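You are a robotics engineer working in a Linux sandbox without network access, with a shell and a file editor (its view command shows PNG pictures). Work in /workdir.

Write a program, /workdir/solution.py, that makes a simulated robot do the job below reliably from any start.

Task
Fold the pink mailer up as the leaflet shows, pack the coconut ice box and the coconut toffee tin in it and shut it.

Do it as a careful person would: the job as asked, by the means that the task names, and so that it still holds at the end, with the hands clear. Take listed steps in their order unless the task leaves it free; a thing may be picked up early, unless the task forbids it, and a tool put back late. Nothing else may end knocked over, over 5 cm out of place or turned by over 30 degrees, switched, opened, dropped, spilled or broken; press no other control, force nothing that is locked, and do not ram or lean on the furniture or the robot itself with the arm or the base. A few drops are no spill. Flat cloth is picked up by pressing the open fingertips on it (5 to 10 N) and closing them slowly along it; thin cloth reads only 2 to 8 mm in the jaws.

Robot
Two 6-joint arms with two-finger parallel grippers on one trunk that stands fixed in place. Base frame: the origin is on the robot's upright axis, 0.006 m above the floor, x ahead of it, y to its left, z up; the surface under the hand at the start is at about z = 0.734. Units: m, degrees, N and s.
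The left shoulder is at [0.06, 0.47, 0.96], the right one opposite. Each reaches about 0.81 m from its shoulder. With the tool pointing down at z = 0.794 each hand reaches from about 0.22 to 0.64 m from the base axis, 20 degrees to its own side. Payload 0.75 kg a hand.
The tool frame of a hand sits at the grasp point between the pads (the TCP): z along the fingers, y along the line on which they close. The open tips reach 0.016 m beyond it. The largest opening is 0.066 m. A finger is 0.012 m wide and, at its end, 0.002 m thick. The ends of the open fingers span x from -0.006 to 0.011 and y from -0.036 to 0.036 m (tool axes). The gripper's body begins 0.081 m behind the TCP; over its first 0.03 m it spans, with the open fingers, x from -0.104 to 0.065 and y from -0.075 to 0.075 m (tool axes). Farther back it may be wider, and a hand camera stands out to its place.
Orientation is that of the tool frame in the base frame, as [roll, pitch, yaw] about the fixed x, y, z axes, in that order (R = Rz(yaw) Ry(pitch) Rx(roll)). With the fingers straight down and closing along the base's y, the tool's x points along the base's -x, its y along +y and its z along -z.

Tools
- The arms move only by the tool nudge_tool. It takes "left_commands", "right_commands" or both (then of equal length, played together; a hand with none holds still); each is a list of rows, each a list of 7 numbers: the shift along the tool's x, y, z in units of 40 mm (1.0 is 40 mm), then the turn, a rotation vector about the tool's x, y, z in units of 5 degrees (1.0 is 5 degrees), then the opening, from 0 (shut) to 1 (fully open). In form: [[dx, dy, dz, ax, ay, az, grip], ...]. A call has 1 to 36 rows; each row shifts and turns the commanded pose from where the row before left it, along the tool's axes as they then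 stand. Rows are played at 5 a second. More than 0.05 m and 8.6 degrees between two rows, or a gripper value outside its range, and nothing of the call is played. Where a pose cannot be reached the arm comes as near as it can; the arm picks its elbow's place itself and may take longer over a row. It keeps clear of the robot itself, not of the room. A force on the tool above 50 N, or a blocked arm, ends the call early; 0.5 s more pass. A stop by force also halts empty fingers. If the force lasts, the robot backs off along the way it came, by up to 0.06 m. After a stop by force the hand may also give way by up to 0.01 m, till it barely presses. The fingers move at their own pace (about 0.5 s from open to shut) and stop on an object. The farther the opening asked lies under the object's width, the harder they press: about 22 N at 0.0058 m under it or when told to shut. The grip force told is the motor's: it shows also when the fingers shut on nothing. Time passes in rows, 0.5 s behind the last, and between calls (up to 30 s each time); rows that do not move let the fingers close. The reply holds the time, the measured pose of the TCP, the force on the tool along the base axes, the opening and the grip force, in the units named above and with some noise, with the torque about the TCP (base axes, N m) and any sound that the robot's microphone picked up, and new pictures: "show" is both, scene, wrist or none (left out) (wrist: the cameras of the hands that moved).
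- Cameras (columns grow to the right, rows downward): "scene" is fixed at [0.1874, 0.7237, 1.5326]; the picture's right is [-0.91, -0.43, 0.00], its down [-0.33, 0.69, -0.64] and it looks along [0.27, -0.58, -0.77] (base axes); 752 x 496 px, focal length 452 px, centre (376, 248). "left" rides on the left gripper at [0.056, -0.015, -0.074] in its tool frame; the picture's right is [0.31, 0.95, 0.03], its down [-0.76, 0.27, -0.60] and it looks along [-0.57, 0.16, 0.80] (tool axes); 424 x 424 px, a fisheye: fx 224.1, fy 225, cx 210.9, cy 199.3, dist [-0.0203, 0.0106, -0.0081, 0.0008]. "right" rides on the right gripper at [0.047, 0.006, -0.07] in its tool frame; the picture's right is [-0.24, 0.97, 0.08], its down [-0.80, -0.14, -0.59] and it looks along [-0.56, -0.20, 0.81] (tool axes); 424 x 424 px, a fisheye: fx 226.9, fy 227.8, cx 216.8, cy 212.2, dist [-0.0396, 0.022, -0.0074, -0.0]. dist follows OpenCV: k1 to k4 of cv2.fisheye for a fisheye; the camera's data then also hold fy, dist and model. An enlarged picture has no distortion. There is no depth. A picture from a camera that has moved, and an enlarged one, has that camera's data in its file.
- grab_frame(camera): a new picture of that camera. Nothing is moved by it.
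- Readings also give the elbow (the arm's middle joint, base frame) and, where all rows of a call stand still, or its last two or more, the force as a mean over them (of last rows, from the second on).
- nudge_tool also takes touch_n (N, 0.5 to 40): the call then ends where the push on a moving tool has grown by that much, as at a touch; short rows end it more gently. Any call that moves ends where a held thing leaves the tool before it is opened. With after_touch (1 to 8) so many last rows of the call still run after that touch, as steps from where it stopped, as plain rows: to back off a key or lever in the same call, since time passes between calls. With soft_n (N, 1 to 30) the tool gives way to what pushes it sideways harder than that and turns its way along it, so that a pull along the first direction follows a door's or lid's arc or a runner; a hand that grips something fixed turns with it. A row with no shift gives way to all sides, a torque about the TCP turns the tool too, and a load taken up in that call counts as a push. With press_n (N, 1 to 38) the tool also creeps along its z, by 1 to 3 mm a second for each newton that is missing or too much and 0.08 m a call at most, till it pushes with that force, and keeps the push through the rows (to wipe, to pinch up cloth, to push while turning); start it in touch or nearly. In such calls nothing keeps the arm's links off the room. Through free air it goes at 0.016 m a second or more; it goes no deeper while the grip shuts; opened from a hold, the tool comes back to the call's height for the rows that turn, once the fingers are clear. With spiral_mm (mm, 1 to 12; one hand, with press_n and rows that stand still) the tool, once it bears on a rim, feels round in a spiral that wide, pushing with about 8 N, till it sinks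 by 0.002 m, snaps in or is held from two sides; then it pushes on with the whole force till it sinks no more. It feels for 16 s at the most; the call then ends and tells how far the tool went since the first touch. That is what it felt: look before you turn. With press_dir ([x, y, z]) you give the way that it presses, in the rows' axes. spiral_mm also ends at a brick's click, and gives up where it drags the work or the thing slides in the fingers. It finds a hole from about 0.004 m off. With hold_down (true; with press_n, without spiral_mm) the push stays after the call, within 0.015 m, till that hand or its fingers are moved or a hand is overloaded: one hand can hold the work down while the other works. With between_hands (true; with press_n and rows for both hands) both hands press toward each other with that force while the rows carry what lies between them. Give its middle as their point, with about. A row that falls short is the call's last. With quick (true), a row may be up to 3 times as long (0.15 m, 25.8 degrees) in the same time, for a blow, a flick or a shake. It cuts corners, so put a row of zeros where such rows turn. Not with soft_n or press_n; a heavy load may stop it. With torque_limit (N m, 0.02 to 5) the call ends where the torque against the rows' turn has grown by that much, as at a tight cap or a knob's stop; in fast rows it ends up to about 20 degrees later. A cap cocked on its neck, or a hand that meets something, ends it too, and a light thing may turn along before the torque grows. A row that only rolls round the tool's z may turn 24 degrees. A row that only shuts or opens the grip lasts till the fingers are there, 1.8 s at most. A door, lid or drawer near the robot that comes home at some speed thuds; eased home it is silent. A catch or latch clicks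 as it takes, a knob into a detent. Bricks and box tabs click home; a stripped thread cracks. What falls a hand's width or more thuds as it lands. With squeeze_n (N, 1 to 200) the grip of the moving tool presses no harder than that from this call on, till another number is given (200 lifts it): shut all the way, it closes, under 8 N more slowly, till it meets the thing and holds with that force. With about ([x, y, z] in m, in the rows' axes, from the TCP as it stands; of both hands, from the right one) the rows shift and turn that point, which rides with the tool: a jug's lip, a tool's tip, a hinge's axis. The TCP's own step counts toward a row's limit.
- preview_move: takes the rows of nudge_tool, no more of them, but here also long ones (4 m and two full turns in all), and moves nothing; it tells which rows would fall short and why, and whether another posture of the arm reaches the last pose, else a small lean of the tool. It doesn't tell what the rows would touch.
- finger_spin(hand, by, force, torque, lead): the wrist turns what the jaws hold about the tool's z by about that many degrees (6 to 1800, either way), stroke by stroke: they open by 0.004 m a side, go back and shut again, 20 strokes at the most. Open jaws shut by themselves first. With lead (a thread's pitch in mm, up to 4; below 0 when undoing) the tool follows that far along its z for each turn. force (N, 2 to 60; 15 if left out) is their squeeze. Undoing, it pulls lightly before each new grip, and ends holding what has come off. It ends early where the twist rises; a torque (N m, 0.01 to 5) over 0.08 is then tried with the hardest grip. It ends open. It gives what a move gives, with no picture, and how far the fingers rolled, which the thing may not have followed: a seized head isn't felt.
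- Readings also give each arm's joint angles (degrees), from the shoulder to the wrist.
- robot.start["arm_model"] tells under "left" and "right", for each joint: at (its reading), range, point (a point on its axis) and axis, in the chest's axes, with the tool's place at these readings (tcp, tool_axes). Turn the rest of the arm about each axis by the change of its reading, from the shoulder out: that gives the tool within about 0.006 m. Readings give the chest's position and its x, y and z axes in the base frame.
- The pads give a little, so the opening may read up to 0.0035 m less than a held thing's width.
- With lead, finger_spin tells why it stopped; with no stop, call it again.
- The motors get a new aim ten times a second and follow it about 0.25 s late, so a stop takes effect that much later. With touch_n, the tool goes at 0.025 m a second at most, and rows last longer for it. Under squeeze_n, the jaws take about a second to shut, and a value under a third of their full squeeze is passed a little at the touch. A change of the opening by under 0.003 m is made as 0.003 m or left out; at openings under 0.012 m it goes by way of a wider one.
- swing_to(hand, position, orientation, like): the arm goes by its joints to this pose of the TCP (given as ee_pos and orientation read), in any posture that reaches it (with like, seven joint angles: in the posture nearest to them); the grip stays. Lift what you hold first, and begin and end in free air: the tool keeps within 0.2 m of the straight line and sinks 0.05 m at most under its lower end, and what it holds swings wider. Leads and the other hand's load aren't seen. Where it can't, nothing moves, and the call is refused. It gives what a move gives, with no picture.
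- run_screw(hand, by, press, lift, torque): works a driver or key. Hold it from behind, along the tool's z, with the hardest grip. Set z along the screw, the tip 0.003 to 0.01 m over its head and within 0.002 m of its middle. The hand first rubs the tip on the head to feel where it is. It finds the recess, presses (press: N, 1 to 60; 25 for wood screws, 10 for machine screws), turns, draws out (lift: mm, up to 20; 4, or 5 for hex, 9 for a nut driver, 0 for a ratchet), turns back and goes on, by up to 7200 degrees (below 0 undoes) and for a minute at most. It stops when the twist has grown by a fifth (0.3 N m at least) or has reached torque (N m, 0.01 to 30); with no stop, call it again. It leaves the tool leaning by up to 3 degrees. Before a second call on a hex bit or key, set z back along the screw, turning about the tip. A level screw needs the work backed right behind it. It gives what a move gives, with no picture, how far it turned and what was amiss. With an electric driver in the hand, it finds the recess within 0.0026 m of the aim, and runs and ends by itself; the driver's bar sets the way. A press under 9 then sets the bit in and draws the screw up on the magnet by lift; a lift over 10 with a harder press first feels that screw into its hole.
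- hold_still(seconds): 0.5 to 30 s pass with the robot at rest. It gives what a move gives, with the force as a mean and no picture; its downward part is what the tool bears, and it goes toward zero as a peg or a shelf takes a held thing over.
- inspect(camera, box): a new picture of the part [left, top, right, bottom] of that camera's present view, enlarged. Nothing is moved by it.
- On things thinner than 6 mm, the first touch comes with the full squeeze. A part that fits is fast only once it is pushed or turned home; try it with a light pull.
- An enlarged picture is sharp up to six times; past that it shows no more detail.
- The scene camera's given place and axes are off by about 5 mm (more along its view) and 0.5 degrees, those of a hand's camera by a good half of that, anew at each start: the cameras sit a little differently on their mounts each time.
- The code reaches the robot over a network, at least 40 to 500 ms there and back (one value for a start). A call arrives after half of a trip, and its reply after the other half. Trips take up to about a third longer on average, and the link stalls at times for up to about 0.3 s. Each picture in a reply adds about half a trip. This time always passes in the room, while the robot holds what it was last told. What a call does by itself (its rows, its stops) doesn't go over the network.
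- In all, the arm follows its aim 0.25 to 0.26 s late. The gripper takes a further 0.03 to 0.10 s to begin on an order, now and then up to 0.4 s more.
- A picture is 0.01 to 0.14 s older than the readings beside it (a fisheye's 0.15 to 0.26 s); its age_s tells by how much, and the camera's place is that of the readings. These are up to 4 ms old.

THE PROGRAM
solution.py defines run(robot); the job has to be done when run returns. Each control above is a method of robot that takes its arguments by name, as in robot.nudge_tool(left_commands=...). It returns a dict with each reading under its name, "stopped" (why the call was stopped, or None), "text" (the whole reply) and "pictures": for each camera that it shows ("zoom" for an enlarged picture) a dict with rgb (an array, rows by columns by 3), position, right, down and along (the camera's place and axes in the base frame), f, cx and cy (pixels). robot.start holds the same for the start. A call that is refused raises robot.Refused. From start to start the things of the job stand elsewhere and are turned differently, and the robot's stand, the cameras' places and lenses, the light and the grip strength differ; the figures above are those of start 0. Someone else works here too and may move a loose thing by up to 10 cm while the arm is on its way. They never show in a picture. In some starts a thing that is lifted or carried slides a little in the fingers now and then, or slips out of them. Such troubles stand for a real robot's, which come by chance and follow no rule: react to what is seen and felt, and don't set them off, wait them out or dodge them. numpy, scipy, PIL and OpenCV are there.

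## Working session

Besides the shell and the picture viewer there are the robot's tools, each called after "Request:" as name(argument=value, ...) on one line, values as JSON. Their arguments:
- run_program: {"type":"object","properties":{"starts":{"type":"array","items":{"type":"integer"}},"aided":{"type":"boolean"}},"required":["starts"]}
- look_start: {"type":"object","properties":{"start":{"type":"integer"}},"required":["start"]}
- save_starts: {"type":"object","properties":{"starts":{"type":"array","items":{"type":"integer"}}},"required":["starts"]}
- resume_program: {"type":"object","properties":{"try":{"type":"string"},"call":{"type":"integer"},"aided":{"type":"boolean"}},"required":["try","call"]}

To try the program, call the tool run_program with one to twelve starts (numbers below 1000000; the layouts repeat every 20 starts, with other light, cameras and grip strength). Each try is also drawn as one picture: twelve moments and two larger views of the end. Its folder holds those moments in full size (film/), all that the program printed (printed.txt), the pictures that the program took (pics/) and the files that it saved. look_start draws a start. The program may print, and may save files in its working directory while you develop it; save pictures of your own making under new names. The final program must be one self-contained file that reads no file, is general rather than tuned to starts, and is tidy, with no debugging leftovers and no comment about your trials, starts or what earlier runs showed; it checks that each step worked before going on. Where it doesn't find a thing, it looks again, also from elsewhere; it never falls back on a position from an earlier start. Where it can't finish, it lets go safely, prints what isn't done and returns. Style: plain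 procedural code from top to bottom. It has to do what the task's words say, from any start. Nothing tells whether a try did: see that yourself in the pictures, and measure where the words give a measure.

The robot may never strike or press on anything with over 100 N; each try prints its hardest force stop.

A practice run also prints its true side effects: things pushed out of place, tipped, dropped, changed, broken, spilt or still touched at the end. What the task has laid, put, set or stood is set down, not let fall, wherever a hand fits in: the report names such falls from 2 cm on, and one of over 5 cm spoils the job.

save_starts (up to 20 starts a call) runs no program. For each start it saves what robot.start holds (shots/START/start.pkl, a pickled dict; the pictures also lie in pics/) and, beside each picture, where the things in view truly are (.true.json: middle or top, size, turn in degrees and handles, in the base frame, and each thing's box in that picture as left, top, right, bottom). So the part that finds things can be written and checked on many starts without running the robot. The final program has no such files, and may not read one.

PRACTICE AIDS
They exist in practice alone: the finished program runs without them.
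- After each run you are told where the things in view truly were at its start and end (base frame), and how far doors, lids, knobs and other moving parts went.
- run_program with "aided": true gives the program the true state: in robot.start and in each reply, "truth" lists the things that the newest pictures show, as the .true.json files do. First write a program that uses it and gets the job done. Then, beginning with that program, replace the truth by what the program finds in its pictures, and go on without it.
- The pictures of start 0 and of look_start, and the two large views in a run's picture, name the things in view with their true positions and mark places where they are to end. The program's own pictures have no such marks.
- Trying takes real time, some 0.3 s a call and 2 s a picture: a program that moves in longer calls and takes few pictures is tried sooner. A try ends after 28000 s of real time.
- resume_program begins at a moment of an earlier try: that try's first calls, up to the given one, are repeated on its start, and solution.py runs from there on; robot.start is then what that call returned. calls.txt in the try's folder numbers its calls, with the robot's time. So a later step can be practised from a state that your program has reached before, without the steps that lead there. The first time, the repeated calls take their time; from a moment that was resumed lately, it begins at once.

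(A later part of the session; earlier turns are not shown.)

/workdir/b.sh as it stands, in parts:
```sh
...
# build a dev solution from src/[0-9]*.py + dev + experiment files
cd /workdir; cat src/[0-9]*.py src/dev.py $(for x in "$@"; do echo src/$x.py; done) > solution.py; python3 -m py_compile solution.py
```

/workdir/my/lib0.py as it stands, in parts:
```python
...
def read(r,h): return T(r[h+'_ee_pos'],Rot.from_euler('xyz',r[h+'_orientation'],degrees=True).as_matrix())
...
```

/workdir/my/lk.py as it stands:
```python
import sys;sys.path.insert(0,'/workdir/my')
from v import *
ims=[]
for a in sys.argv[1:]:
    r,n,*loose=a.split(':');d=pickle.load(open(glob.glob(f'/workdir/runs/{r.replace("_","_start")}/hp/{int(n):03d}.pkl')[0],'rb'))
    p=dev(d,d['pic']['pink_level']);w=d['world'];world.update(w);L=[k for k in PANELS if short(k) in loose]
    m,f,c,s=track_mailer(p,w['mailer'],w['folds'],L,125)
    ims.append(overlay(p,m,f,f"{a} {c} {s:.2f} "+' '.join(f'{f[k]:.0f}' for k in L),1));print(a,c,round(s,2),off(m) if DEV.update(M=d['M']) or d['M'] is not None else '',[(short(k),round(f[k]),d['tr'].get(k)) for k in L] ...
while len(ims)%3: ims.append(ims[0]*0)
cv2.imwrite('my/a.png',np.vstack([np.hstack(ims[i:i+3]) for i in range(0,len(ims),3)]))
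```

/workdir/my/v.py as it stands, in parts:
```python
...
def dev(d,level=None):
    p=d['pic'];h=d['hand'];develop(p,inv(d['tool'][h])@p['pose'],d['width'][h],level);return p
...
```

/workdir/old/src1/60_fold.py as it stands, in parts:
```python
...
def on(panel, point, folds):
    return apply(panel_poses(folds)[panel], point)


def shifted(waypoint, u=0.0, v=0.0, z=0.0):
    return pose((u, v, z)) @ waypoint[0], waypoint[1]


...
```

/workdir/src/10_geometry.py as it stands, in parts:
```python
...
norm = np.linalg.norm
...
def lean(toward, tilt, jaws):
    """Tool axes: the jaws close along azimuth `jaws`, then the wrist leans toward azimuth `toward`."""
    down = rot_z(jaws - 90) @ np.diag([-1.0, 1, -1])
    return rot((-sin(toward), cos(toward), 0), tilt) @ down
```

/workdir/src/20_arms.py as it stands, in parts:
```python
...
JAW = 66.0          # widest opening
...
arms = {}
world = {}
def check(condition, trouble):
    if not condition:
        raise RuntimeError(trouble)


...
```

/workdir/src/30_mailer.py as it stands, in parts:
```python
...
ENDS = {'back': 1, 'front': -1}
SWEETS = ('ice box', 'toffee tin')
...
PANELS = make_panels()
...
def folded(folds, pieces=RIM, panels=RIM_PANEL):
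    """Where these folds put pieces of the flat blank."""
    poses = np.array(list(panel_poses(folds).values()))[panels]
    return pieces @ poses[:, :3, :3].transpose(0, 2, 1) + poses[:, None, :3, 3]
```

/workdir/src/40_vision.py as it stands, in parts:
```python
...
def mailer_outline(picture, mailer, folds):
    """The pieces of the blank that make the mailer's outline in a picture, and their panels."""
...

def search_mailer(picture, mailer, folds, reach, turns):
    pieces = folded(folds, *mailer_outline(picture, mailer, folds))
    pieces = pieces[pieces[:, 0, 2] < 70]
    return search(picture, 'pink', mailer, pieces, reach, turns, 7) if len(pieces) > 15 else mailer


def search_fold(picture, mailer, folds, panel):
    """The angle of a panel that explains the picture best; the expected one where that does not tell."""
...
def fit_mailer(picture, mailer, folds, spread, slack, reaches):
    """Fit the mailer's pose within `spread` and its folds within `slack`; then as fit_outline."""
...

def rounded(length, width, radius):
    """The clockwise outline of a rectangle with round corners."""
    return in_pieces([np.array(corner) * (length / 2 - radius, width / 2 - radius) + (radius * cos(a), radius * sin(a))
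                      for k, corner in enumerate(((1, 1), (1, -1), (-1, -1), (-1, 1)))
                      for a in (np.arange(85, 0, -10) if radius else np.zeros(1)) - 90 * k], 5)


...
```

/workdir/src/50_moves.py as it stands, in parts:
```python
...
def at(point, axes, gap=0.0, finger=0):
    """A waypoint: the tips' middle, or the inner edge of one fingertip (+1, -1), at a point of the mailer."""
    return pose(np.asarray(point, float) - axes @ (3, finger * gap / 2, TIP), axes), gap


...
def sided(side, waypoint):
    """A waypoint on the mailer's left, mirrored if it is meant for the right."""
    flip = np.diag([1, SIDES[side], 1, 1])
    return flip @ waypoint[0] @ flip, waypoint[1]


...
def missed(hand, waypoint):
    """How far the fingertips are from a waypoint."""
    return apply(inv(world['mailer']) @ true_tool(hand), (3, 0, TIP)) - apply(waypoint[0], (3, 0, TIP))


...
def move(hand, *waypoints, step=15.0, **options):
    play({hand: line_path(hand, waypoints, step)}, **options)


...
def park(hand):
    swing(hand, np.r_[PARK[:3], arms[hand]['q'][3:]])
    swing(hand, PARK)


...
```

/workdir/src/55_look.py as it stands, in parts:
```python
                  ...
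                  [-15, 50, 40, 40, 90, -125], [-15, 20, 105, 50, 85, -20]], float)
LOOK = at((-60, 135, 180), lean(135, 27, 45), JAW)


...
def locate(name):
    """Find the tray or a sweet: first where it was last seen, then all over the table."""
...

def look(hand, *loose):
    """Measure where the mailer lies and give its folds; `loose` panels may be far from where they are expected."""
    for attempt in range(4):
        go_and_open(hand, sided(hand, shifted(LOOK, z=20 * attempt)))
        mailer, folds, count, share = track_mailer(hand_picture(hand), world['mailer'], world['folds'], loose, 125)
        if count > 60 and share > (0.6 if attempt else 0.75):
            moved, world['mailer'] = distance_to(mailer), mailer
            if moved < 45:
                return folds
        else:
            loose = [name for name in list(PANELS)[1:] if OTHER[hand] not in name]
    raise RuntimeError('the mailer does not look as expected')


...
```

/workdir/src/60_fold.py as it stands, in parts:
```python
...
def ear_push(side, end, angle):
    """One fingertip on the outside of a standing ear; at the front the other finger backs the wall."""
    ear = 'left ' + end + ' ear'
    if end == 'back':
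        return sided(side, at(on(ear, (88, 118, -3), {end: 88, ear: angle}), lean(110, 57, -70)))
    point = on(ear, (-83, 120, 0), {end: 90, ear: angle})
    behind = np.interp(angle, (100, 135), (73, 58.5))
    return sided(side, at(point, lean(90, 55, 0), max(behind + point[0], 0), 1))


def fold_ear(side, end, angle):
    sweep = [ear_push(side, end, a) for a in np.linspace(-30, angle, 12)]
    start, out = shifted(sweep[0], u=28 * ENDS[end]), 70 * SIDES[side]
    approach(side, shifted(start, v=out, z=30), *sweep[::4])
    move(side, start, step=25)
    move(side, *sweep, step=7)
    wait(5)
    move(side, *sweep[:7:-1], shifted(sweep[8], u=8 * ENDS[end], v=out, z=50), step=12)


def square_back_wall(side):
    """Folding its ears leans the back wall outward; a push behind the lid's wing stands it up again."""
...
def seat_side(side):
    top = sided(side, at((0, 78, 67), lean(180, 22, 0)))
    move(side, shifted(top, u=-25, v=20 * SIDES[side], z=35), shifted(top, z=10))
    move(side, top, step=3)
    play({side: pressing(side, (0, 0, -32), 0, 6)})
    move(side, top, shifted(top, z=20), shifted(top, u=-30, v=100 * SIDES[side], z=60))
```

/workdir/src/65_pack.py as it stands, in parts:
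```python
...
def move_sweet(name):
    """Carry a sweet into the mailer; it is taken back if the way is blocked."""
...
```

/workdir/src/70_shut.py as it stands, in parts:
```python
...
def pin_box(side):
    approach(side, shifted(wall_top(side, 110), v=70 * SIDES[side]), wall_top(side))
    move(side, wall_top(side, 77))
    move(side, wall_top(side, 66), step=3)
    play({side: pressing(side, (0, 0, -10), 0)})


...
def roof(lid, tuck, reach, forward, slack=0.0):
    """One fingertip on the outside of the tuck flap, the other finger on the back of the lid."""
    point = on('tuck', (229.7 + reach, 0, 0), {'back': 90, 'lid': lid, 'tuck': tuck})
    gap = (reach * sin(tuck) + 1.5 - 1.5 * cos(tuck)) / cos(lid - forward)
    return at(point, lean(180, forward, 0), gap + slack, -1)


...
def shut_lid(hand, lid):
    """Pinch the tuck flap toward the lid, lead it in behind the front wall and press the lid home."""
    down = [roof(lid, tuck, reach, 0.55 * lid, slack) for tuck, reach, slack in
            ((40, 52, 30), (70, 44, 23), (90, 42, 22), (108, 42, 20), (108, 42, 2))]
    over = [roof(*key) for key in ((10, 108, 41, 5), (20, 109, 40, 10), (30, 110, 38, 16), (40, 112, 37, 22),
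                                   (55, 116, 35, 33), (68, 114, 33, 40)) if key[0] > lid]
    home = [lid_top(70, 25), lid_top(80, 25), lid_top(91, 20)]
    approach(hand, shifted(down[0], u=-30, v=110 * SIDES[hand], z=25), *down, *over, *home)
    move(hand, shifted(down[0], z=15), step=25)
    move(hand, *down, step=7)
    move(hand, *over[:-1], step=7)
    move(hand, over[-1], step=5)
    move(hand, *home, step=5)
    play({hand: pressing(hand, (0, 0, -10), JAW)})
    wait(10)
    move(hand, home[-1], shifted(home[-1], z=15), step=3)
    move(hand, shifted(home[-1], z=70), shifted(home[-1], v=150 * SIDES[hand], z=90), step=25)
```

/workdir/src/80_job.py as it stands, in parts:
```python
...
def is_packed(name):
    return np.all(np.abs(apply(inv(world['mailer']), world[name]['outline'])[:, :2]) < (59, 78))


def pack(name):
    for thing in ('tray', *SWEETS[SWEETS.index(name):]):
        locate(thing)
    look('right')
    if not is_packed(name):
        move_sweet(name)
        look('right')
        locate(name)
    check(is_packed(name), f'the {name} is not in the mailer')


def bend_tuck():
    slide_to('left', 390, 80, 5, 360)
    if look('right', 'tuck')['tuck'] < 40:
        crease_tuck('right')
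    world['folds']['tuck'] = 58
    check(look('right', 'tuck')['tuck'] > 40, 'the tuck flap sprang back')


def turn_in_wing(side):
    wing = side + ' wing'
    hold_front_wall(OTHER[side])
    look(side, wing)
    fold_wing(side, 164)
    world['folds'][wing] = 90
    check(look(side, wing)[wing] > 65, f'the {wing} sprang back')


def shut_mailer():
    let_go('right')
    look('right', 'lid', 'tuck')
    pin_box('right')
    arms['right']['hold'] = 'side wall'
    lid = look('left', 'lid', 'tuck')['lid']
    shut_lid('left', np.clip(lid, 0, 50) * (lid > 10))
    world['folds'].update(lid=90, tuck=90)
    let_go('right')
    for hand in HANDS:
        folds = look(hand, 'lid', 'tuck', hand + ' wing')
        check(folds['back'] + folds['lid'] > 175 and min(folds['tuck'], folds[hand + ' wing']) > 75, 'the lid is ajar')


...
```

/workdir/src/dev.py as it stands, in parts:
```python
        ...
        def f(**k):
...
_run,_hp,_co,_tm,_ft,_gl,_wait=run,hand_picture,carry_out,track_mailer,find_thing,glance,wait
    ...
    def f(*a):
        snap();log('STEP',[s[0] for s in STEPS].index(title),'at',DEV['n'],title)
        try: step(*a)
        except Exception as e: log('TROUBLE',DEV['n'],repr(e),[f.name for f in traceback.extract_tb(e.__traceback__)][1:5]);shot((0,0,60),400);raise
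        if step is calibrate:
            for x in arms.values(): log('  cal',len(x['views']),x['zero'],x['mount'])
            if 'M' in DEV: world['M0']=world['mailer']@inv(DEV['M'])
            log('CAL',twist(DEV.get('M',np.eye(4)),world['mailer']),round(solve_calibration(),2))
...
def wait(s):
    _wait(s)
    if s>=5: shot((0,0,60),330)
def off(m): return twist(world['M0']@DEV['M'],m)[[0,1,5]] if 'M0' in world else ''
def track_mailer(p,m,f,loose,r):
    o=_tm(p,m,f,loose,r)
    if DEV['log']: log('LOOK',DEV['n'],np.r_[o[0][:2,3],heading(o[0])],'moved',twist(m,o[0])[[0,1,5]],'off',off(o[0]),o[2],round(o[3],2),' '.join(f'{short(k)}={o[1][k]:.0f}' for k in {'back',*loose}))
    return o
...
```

View /workdir/my/a.png

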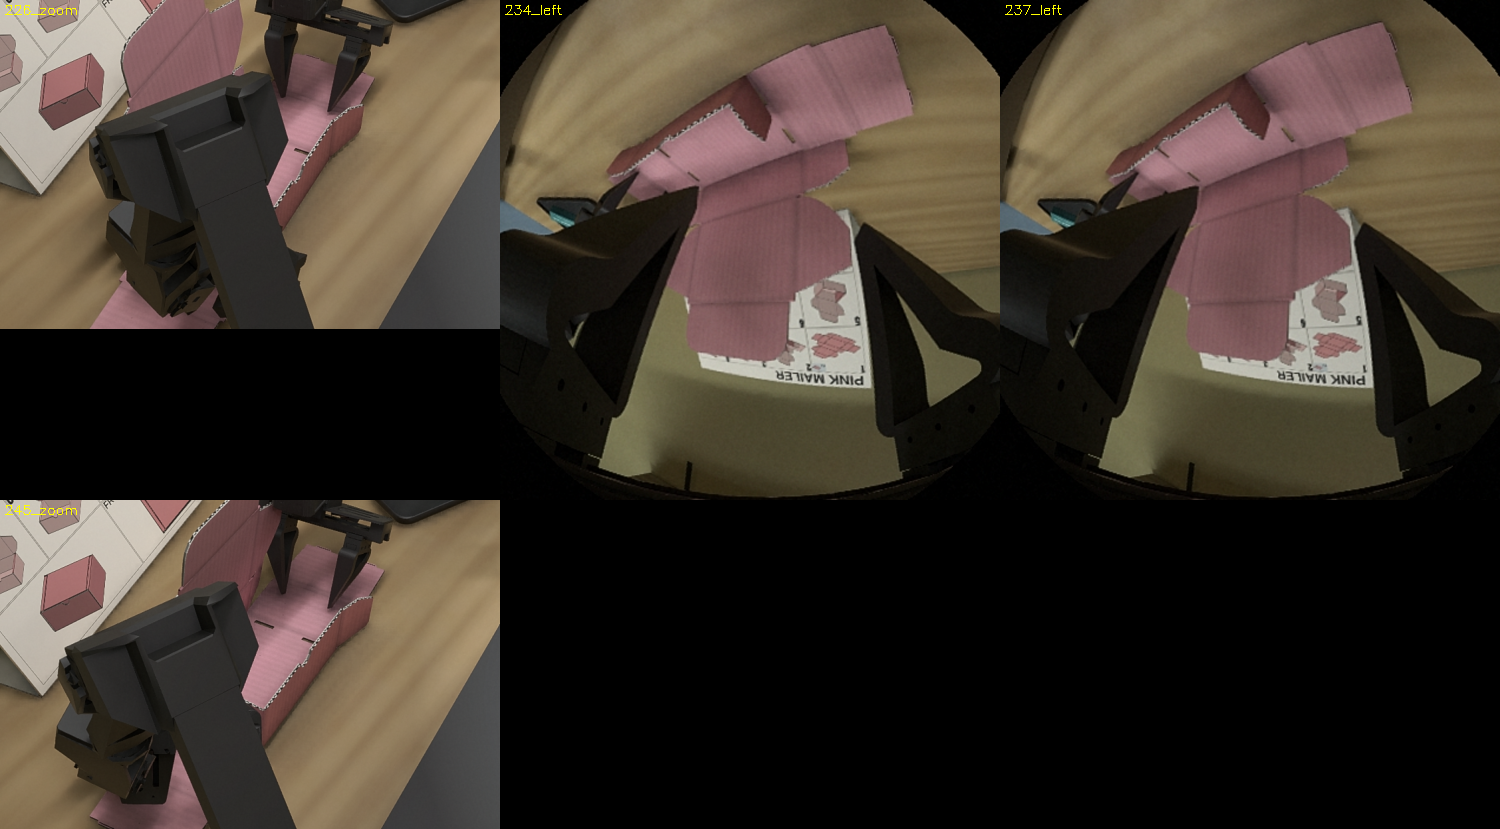

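```bash
cd /workdir && python3 - <<'E'
def sub(p,a,b):
    s=open(p).read();assert s.count(a)==1,(p,a,s.count(a));open(p,'w').write(s.replace(a,b))
sub('src/60_fold.py',"""        return sided(side, at(on(ear, (88, 118, -3), {end: 88, ear: angle}), lean(110, 57, -70)))
""","""        u = np.interp(angle, (-10, 70, 168), (85, 99, 86))      # rising, it keeps the ear's corner off the floor
        return sided(side, at(on(ear, (u, 118, -3), {end: 88, ear: angle}), lean(110, 57, -70)))
""")
sub('src/60_fold.py',"""    move(side, *sweep, step=7)
    wait(5)
    move(side, *sweep[:7:-1], shifted(sweep[8], u=8 * ENDS[end], v=out, z=50), step=12)
""","""    move(side, *sweep, step=7)
    wait(5)
    short = norm(missed(side, sweep[-1]))
    move(side, *sweep[:7:-1], shifted(sweep[8], u=8 * ENDS[end], v=out, z=50), step=12)
    check(short < 14, 'the ear jammed')
""")
sub('src/60_fold.py',"(0, 0, -32), 0, 6)","(0, 0, -29), 0, 6)")
sub('src/55_look.py',"""LOOK = at((-60, 135, 180), lean(135, 27, 45), JAW)
""","""FROM_ABOVE = at((-60, 135, 180), lean(135, 27, 45), JAW)
FROM_FRONT = at((-70, 60, 195), lean(170, 27, 80), JAW)
FROM_SIDE = at((-50, 135, 165), lean(145, 44, 55), JAW)
""")
sub('src/55_look.py',"def look(hand, *loose):","def look(hand, *loose, view=FROM_ABOVE):")
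sub('src/55_look.py',"shifted(LOOK, z=20 * attempt)","shifted(view, z=20 * attempt)")
sub('src/55_look.py',"""    for attempt in range(4):
        go_and""","""    for attempt in range(5):
        go_and""")
sub('src/40_vision.py',"""def search_mailer(picture, mailer, folds, reach, turns):
    pieces = folded(folds, *mailer_outline(picture, mailer, folds))
    pieces = pieces[pieces[:, 0, 2] < 70]""","""def search_mailer(picture, mailer, folds, reach, turns, height=70):
    pieces = folded(folds, *mailer_outline(picture, mailer, folds))
    pieces = pieces[pieces[:, 0, 2] < height]""")
s=open('src/40_vision.py').read()
a=s.index('def track_mailer');b=s.index('def rounded')
s=s[:a]+'''def track_mailer(picture, mailer, folds, loose):
    """The mailer's pose and folds in a picture, how many pieces of its outline bear them out, and their share."""
    slack = {name: 15 if name in loose or 'ear' in name else 5 if folds.get(name) else 1.5 for name in list(PANELS)[1:]}
    fits = []
    for height in (70, 300):
        found, angles = search_mailer(picture, mailer, folds, 125, range(-20, 21, 5), height), dict(folds)
        for panel in 2 * ['back', *loose] if loose else ['back']:
            angles[panel] = search_fold(picture, found, angles, panel)
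        found, angles, _, count, share = fit_mailer(picture, found, angles, (50, 50, 0, 0, 0, 30), slack, (12, 8, 5, 3))
        fits.append((found, angles, count, share))
        if share > 0.85:
            break
    return max(fits, key=lambda fit: fit[2] * fit[3])


'''+s[b:]
open('src/40_vision.py','w').write(s)
sub('src/55_look.py',"world['folds'], loose, 125)","world['folds'], loose)")
sub('src/dev.py',"def track_mailer(p,m,f,loose,r):\n    o=_tm(p,m,f,loose,r)","def track_mailer(p,m,f,loose):\n    o=_tm(p,m,f,loose)")
sub('my/lk.py',",L,125)",",L)")
sub('src/70_shut.py',"""    over = [roof(*key) for key in ((10, 108, 41, 5), (20, 109, 40, 10), (30, 110, 38, 16), (40, 112, 37, 22),
                                   (55, 116, 35, 33), (68, 114, 33, 40)) if key[0] > lid]""",
"""    over = [roof(*key) for key in ((10, 108, 41, 5), (20, 109, 40, 10), (30, 110, 38, 16, -2), (40, 112, 37, 22, -4),
                                   (55, 116, 35, 33, -6), (68, 114, 33, 40, -6)) if key[0] > lid]""")
sub('src/70_shut.py',"""    move(hand, over[-1], step=5)
""","""    move(hand, over[-1], step=5)
    check(missed(hand, over[-1])[2] < 8, 'the tuck flap does not go in')
""")
s=open('src/80_job.py').read()
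a=s.index('def pack(name):');b=s.index('def bend_tuck')
s=s[:a]+'''def pack(name):
    look('right')
    park('right')
    for thing in ('tray', *SWEETS[SWEETS.index(name):][::-1]):
        locate(thing)
    if not is_packed(name):
        move_sweet(name)
        look('right')
        locate(name)
    check(is_packed(name), f'the {name} is not in the mailer')


'''+s[b:]
s=s.replace("""    check(look(side, wing)[wing] > 65, f'the {wing} sprang back')""","""    check(look(side, wing, view=FROM_FRONT)[wing] > 77, f'the {wing} sprang back')""")
s=s.replace("""        folds = look(hand, 'lid', 'tuck', hand + ' wing')
        check(folds['back'] + folds['lid'] > 175 and min(folds['tuck'], folds[hand + ' wing']) > 75, 'the lid is ajar')""",
"""        folds = look(hand, 'lid', 'tuck', view=FROM_SIDE)
        check(folds['back'] + folds['lid'] > 175 and folds['tuck'] > 70, 'the lid is ajar')""")
s=s.replace("""    look('right', 'lid', 'tuck')
    pin_box('right')
    arms['right']['hold'] = 'side wall'
    lid = look('left', 'lid', 'tuck')['lid']
""","""    look('right', 'lid', 'tuck')
    pin_box('right')
    arms['right']['hold'] = 'side wall'
    lid = look('left', 'lid', 'tuck', view=FROM_SIDE if 'lid' in world['folds'] else FROM_ABOVE)['lid']
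""")
open('src/80_job.py','w').write(s)
E
cat > my/sub.py <<'E'
def sub(p,a,b):
    p='/workdir/src/'+[f for f in __import__('os').listdir('/workdir/src') if f.startswith(p)][0]
    s=open(p).read();assert s.count(a)==1,(p,a,s.count(a));open(p,'w').write(s.replace(a,b))
def between(p,a,b,new):
    p='/workdir/src/'+[f for f in __import__('os').listdir('/workdir/src') if f.startswith(p)][0]
    s=open(p).read();i=s.index(a);j=s.index(b,i) if b else len(s);open(p,'w').write(s[:i]+new+s[j:])
E
python3 my/lk.py 045_21:215:LBE 045_21:218:LBE 045_26:415:LO; ./b.sh
```

```text
045_21:215:LBE 155 0.92 [ 0.2 -0.7 -0.5] [('LBE', 6, 5.9)]
045_21:218:LBE 152 0.82 [-3.1 -0.6 -1.8] [('LBE', 5, 5.9)]
045_26:415:LO 117 0.75 [ 2.9 -3.  -0.4] [('LO', 88, 89.7)]
```

Request:
run_program(starts=[22,20,24,31], aided=true)

```text
start 22: the program ran to its end; ended at 880 s after 549 calls; force stops 0; side effects: none; picture: runs/046_start22/film.png
truly, at the start (base frame, m): pink mailer middle [0.4, 0.257, 0.747], turned -47.0 degrees; coconut ice box middle [0.564, 0.02, 0.759], turned 59.0 degrees; pink mailer inside top [0.403, 0.259, 0.748], turned -47.0 degrees; coconut toffee tin middle [0.608, -0.065, 0.76], turned -32.0 degrees; pink mailer back wall middle [0.465, 0.317, 0.747], turned to -0.0 degrees (shut 90.0, open 0.0); pink mailer left outer wall middle [0.322, 0.341, 0.747], turned to -0.0 degrees (shut 90.0, open 0.0); pink mailer left back ear middle [0.392, 0.393, 0.747], turned to 0.0 degrees (shut 90.0, open 0.0); pink mailer front wall middle [0.336, 0.197, 0.747], turned to 0.0 degrees (shut 90.0, open 0.0); pink mailer left wall top middle [0.298, 0.366, 0.747], turned to 0.0 degrees (shut 90.0, open 0.0); pink mailer right outer wall middle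 [0.479, 0.173, 0.747], turned to -0.0 degrees (shut 90.0, open 0.0); pink mailer right back ear middle [0.535, 0.239, 0.747], turned to 0.0 degrees (shut 90.0, open 0.0); pink mailer left front ear middle [0.265, 0.274, 0.747], turned to -0.0 degrees (shut 90.0, open 0.0); pink mailer lid middle [0.528, 0.376, 0.747], turned to -0.0 degrees (shut 90.0, open 0.0); pink mailer left inner wall middle [0.275, 0.391, 0.747], turned to 0.0 degrees (shut 90.0, open 0.0); pink mailer left lid wing middle [0.463, 0.446, 0.747], turned to 0.0 degrees (shut 90.0, open 0.0); pink mailer right front ear middle [0.409, 0.121, 0.747], turned to -0.0 degrees (shut 90.0, open 0.0)
truly, at the end (base frame, m): pink mailer middle [0.346, 0.058, 0.747], turned -85.0 degrees; coconut ice box middle [0.34, 0.091, 0.758], turned 12.0 degrees; pink mailer inside top [0.35, 0.058, 0.748], turned -85.0 degrees; coconut toffee tin middle [0.347, 0.028, 0.758], turned -100.0 degrees; pink mailer left lid wing middle [0.395, 0.158, 0.865], turned to 0.0 degrees (shut 90.0, open 0.0); pink mailer tuck flap middle [0.403, 0.063, 0.947], turned to -0.0 degrees (shut 90.0, open 0.0); pink mailer left wall top middle [0.339, 0.138, 0.81], turned to 89.4 degrees (shut 90.0, open 0.0); pink mailer left outer wall middle [0.339, 0.141, 0.779], turned to 89.6 degrees (shut 90.0, open 0.0); pink mailer left back ear middle [0.371, 0.141, 0.777], turned to 89.5 degrees (shut 90.0, open 0.0); pink mailer left inner wall middle [0.34, 0.134, 0.779], turned to 89.9 degrees (shut 90.0, open 0.0); pink mailer left front ear middle [0.308, 0.135, 0.777], turned to 89.5 degrees (shut 90.0, open 0.0); pink mailer lid middle [0.403, 0.063, 0.865], turned to 0.5 degrees (shut 90.0, open 0.0)
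truly, parts that move: pink mailer back wall turns from 90 (shut) to 0 (open) degrees: -0 at the start, -0.1 to 146.9 on the way, 89.4 at the end; pink mailer left outer wall turns from 90 (shut) to 0 (open) degrees: -0 at the start, -0 to 90.4 on the way, 89.6 at the end; pink mailer left back ear turns from 90 (shut) to 0 (open) degrees: 0 at the start, -36.6 to 160.4 on the way, 89.5 at the end; pink mailer front wall turns from 90 (shut) to 0 (open) degrees: 0 at the start, 0 to 147 on the way, 89.7 at the end; pink mailer left wall top turns from 90 (shut) to 0 (open) degrees: 0 at the start, -0.1 to 98.5 on the way, 89.4 at the end; pink mailer right outer wall turns from 90 (shut) to 0 (open) degrees: -0 at the start, -1 to 90.5 on the way, 89.6 at the end; pink mailer right back ear turns from 90 (shut) to 0 (open) degrees: 0 at the start, -25.1 to 154.3 on the way, 89.5 at the end; pink mailer left front ear turns from 90 (shut) to 0 (open) degrees: -0 at the start, -37.9 to 161.3 on the way, 89.5 at the end
Trouble at "pack the coconut toffee tin": the toffee tin is not in the jaws.
Trouble at "pack the coconut toffee tin": the toffee tin is not to be seen.
Trouble at "pack the coconut toffee tin": the toffee tin is not to be seen.
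Trouble at "pack the coconut toffee tin": the toffee tin is not to be seen.
Not done: pack the coconut toffee tin; fold the tuck flap; fold the right wing in; fold the left wing in; shut the lid.

start 20: the program ran to its end; ended at 1199 s after 641 calls; force stops 0; side effects: none; picture: runs/046_start20/film.png
truly, at the start (base frame, m): pink mailer middle [0.351, 0.272, 0.735], turned -67.0 degrees; coconut ice box middle [0.534, -0.185, 0.747], turned -163.0 degrees; pink mailer inside top [0.355, 0.274, 0.736], turned -67.0 degrees; coconut toffee tin middle [0.523, -0.086, 0.748], turned -93.0 degrees; pink mailer back wall middle [0.432, 0.307, 0.735], turned to -0.0 degrees (shut 90.0, open 0.0); pink mailer front wall middle [0.27, 0.238, 0.735], turned to 0.0 degrees (shut 90.0, open 0.0); pink mailer left outer wall middle [0.306, 0.378, 0.735], turned to -0.0 degrees (shut 90.0, open 0.0); pink mailer left back ear middle [0.389, 0.403, 0.735], turned to 0.0 degrees (shut 90.0, open 0.0); pink mailer right outer wall middle [0.396, 0.167, 0.735], turned to -0.0 degrees (shut 90.0, open 0.0); pink mailer left front ear middle [0.23, 0.335, 0.735], turned to -0.0 degrees (shut 90.0, open 0.0); pink mailer left wall top middle [0.292, 0.41, 0.735], turned to 0.0 degrees (shut 90.0, open 0.0); pink mailer right back ear middle [0.472, 0.21, 0.735], turned to 0.0 degrees (shut 90.0, open 0.0); pink mailer right front ear middle [0.312, 0.142, 0.735], turned to -0.0 degrees (shut 90.0, open 0.0); pink mailer lid middle [0.511, 0.341, 0.735], turned to -0.0 degrees (shut 90.0, open 0.0); pink mailer right wall top middle [0.41, 0.135, 0.735], turned to 0.0 degrees (shut 90.0, open 0.0); pink mailer left inner wall middle [0.278, 0.442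, 0.735], turned to 0.0 degrees (shut 90.0, open 0.0)
truly, at the end (base frame, m): pink mailer middle [0.392, 0.086, 0.735], turned -84.0 degrees; pink mailer inside top [0.396, 0.087, 0.736], turned -84.0 degrees; pink mailer left wall top middle [0.384, 0.166, 0.798], turned to 91.4 degrees (shut 90.0, open 0.0); pink mailer left outer wall middle [0.384, 0.169, 0.767], turned to 89.6 degrees (shut 90.0, open 0.0); pink mailer left lid wing middle [0.386, 0.157, 0.773], turned to 91.9 degrees (shut 90.0, open 0.0)
truly, parts that move: pink mailer back wall turns from 90 (shut) to 0 (open) degrees: -0 at the start, -0.2 to 146.8 on the way, 90.9 at the end; pink mailer front wall turns from 90 (shut) to 0 (open) degrees: 0 at the start, 0 to 148.1 on the way, 89.5 at the end; pink mailer left outer wall turns from 90 (shut) to 0 (open) degrees: -0 at the start, -0 to 90.4 on the way, 89.6 at the end; pink mailer left back ear turns from 90 (shut) to 0 (open) degrees: 0 at the start, -37.1 to 160.4 on the way, 89.5 at the end; pink mailer right outer wall turns from 90 (shut) to 0 (open) degrees: -0 at the start, -6.2 to 90.4 on the way, 89.6 at the end; pink mailer left front ear turns from 90 (shut) to 0 (open) degrees: -0 at the start, -39 to 161.8 on the way, 89.5 at the end; pink mailer left wall top turns from 90 (shut) to 0 (open) degrees: 0 at the start, 0 to 99.2 on the way, 91.4 at the end; pink mailer right back ear turns from 90 (shut) to 0 (open) degrees: 0 at the start, -25.2 to 155.5 on the way, 89.5 at the end
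Trouble at "make room for the front wall": the mailer does not come along.
Trouble at "make room for the front wall": the mailer does not come along.
The mailer is folded, packed and shut.

start 24: the program ran to its end; ended at 1232 s after 675 calls; force stops 0; side effects: none; picture: runs/046_start24/film.png
truly, at the start (base frame, m): pink mailer middle [0.318, 0.199, 0.74], turned -71.0 degrees; coconut ice box middle [0.446, -0.172, 0.752], turned -95.0 degrees; pink mailer inside top [0.322, 0.2, 0.741], turned -71.0 degrees; coconut toffee tin middle [0.357, -0.174, 0.751], turned -47.0 degrees; pink mailer back wall middle [0.401, 0.227, 0.74], turned to -0.0 degrees (shut 90.0, open 0.0); pink mailer left outer wall middle [0.281, 0.308, 0.74], turned to -0.0 degrees (shut 90.0, open 0.0); pink mailer left back ear middle [0.367, 0.326, 0.74], turned to 0.0 degrees (shut 90.0, open 0.0); black sweets tray middle [0.401, -0.175, 0.744], turned -74.0 degrees; pink mailer left wall top middle [0.27, 0.341, 0.74], turned to 0.0 degrees (shut 90.0, open 0.0); pink mailer front wall middle [0.235, 0.171, 0.74], turned to 0.0 degrees (shut 90.0, open 0.0); pink mailer left front ear middle [0.202, 0.271, 0.74], turned to -0.0 degrees (shut 90.0, open 0.0); pink mailer right inner wall middle [0.377, 0.025, 0.74], turned to 0.0 degrees (shut 90.0, open 0.0); pink mailer lid middle [0.483, 0.255, 0.74], turned to -0.0 degrees (shut 90.0, open 0.0); pink mailer right back ear middle [0.433, 0.127, 0.74], turned to 0.0 degrees (shut 90.0, open 0.0); pink mailer right outer wall middle [0.355, 0.09, 0.74], turned to -0.0 degrees (shut 90.0, open 0.0); pink mailer left inner wall middle [0.259, 0.374, 0.74], turned to 0.0 degrees (shut 90.0, open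 0.0)
truly, at the end (base frame, m): pink mailer middle [0.394, 0.085, 0.74], turned -87.0 degrees; pink mailer left wall top middle [0.39, 0.165, 0.803], turned to 87.3 degrees (shut 90.0, open 0.0); pink mailer left outer wall middle [0.389, 0.168, 0.772], turned to 89.6 degrees (shut 90.0, open 0.0); pink mailer left lid wing middle [0.391, 0.157, 0.777], turned to 89.1 degrees (shut 90.0, open 0.0); pink mailer left inner wall middle [0.39, 0.161, 0.772], turned to 92.1 degrees (shut 90.0, open 0.0); black sweets tray middle [0.401, -0.175, 0.744], turned -74.0 degrees; mailer leaflet middle [0.707, 0.32, 0.871], turned -79.0 degrees
truly, parts that move: pink mailer back wall turns from 90 (shut) to 0 (open) degrees: -0 at the start, -0.2 to 151.6 on the way, 90.9 at the end; pink mailer left outer wall turns from 90 (shut) to 0 (open) degrees: -0 at the start, -0 to 90.4 on the way, 89.6 at the end; pink mailer left back ear turns from 90 (shut) to 0 (open) degrees: 0 at the start, -41.6 to 162.9 on the way, 89.5 at the end; pink mailer left wall top turns from 90 (shut) to 0 (open) degrees: 0 at the start, -0.1 to 98.2 on the way, 87.3 at the end; pink mailer front wall turns from 90 (shut) to 0 (open) degrees: 0 at the start, 0 to 151.7 on the way, 89.5 at the end; pink mailer left front ear turns from 90 (shut) to 0 (open) degrees: -0 at the start, -41.9 to 162.8 on the way, 89.5 at the end; pink mailer right inner wall turns from 90 (shut) to 0 (open) degrees: 0 at the start, -0.1 to 111.3 on the way, 89 at the end; pink mailer lid turns from 90 (shut) to 0 (open) degrees: -0 at the start, -2.2 to 91.5 on the way, 91.5 at the end
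Trouble at "fold the left wing in": the left wing sprang back.
Trouble at "fold the left wing in": the left wing sprang back.
Trouble at "shut the lid": the lid is ajar.
The mailer is folded, packed and shut.

start 31: the program ran to its end; ended at 971 s after 572 calls; force stops 0; side effects: none; picture: runs/046_start31/film.png
truly, at the start (base frame, m): pink mailer middle [0.398, 0.296, 0.748], turned -49.0 degrees; coconut ice box middle [0.517, -0.139, 0.76], turned 135.0 degrees; pink mailer inside top [0.401, 0.298, 0.749], turned -49.0 degrees; coconut toffee tin middle [0.466, -0.18, 0.759], turned -48.0 degrees; pink mailer front wall middle [0.332, 0.238, 0.748], turned to 0.0 degrees (shut 90.0, open 0.0); pink mailer left outer wall middle [0.322, 0.382, 0.748], turned to -0.0 degrees (shut 90.0, open 0.0); pink mailer left front ear middle [0.263, 0.318, 0.748], turned to -0.0 degrees (shut 90.0, open 0.0); pink mailer back wall middle [0.464, 0.353, 0.748], turned to -0.0 degrees (shut 90.0, open 0.0); pink mailer left wall top middle [0.299, 0.409, 0.748], turned to 0.0 degrees (shut 90.0, open 0.0); pink mailer left back ear middle [0.394, 0.432, 0.748], turned to 0.0 degrees (shut 90.0, open 0.0); pink mailer right outer wall middle [0.473, 0.209, 0.748], turned to -0.0 degrees (shut 90.0, open 0.0); pink mailer right front ear middle [0.401, 0.16, 0.748], turned to -0.0 degrees (shut 90.0, open 0.0); pink mailer left inner wall middle [0.277, 0.435, 0.748], turned to 0.0 degrees (shut 90.0, open 0.0); pink mailer right back ear middle [0.532, 0.273, 0.748], turned to 0.0 degrees (shut 90.0, open 0.0); pink mailer right wall top middle [0.496, 0.182, 0.748], turned to 0.0 degrees (shut 90.0, open 0.0); pink mailer lid middle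 [0.529, 0.41, 0.748], turned to -0.0 degrees (shut 90.0, open 0.0)
truly, at the end (base frame, m): pink mailer middle [0.401, 0.081, 0.748], turned -88.0 degrees; pink mailer left wall top middle [0.398, 0.162, 0.811], turned to 90.8 degrees (shut 90.0, open 0.0); pink mailer left outer wall middle [0.398, 0.165, 0.779], turned to 89.6 degrees (shut 90.0, open 0.0); pink mailer left inner wall middle [0.398, 0.158, 0.78], turned to 88.5 degrees (shut 90.0, open 0.0); pink mailer left lid wing middle [0.399, 0.151, 0.785], turned to 95.5 degrees (shut 90.0, open 0.0)
truly, parts that move: pink mailer front wall turns from 90 (shut) to 0 (open) degrees: 0 at the start, -0.1 to 144.1 on the way, 89.4 at the end; pink mailer left outer wall turns from 90 (shut) to 0 (open) degrees: -0 at the start, -0 to 90.4 on the way, 89.6 at the end; pink mailer left front ear turns from 90 (shut) to 0 (open) degrees: -0 at the start, -36.1 to 161.3 on the way, 89.5 at the end; pink mailer back wall turns from 90 (shut) to 0 (open) degrees: -0 at the start, -0.2 to 143.4 on the way, 90.9 at the end; pink mailer left wall top turns from 90 (shut) to 0 (open) degrees: 0 at the start, -0.1 to 99.1 on the way, 90.8 at the end; pink mailer left back ear turns from 90 (shut) to 0 (open) degrees: 0 at the start, -33.8 to 155.5 on the way, 89.5 at the end; pink mailer right outer wall turns from 90 (shut) to 0 (open) degrees: -0 at the start, -4.6 to 90.4 on the way, 89.6 at the end; pink mailer right front ear turns from 90 (shut) to 0 (open) degrees: -0 at the start, -15.8 to 159.2 on the way, 89.5 at the end
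The mailer is folded, packed and shut.
```

```bash
cd /workdir && ./S 046 && wc -l src/*.py
```

```text
== runs/046_start20 0.75
TROUBLE 147 RuntimeError('the mailer does not come along') ['make_room_in_front']
TROUBLE 190 RuntimeError('the mailer does not come along') ['make_room_in_front']
   ! 368 ['heard: click, click']
   ! 409 ['heard: click, click']
== runs/046_start22 0.95
   ! 295 ['heard: click, click']
   ! 334 ['heard: click, click']
TROUBLE 415 RuntimeError('the toffee tin is not in the jaws') ['pack', 'move_sweet', 'grip_sweet', 'check']
TROUBLE 478 RuntimeError('the toffee tin is not to be seen') ['pack', 'locate']
TROUBLE 509 RuntimeError('the toffee tin is not to be seen') ['pack', 'locate']
TROUBLE 540 RuntimeError('the toffee tin is not to be seen') ['pack', 'locate']
== runs/046_start24 0.53
   ! 297 ['heard: click, click']
   ! 338 ['heard: click, click']
TROUBLE 516 RuntimeError('the left wing sprang back') ['turn_in_wing', 'check']
TROUBLE 552 RuntimeError('the left wing sprang back') ['turn_in_wing', 'check']
TROUBLE 622 RuntimeError('the lid is ajar') ['shut_mailer', 'check']
== runs/046_start31 0.7
   ! 301 ['heard: click, click']
   ! 342 ['heard: click, click']
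   85 src/10_geometry.py
  180 src/20_arms.py
   72 src/30_mailer.py
  225 src/40_vision.py
  161 src/50_moves.py
  139 src/55_look.py
  267 src/60_fold.py
  109 src/65_pack.py
   81 src/70_shut.py
  265 src/80_job.py
   95 src/dev.py
    2 src/x1.py
 1681 total
```

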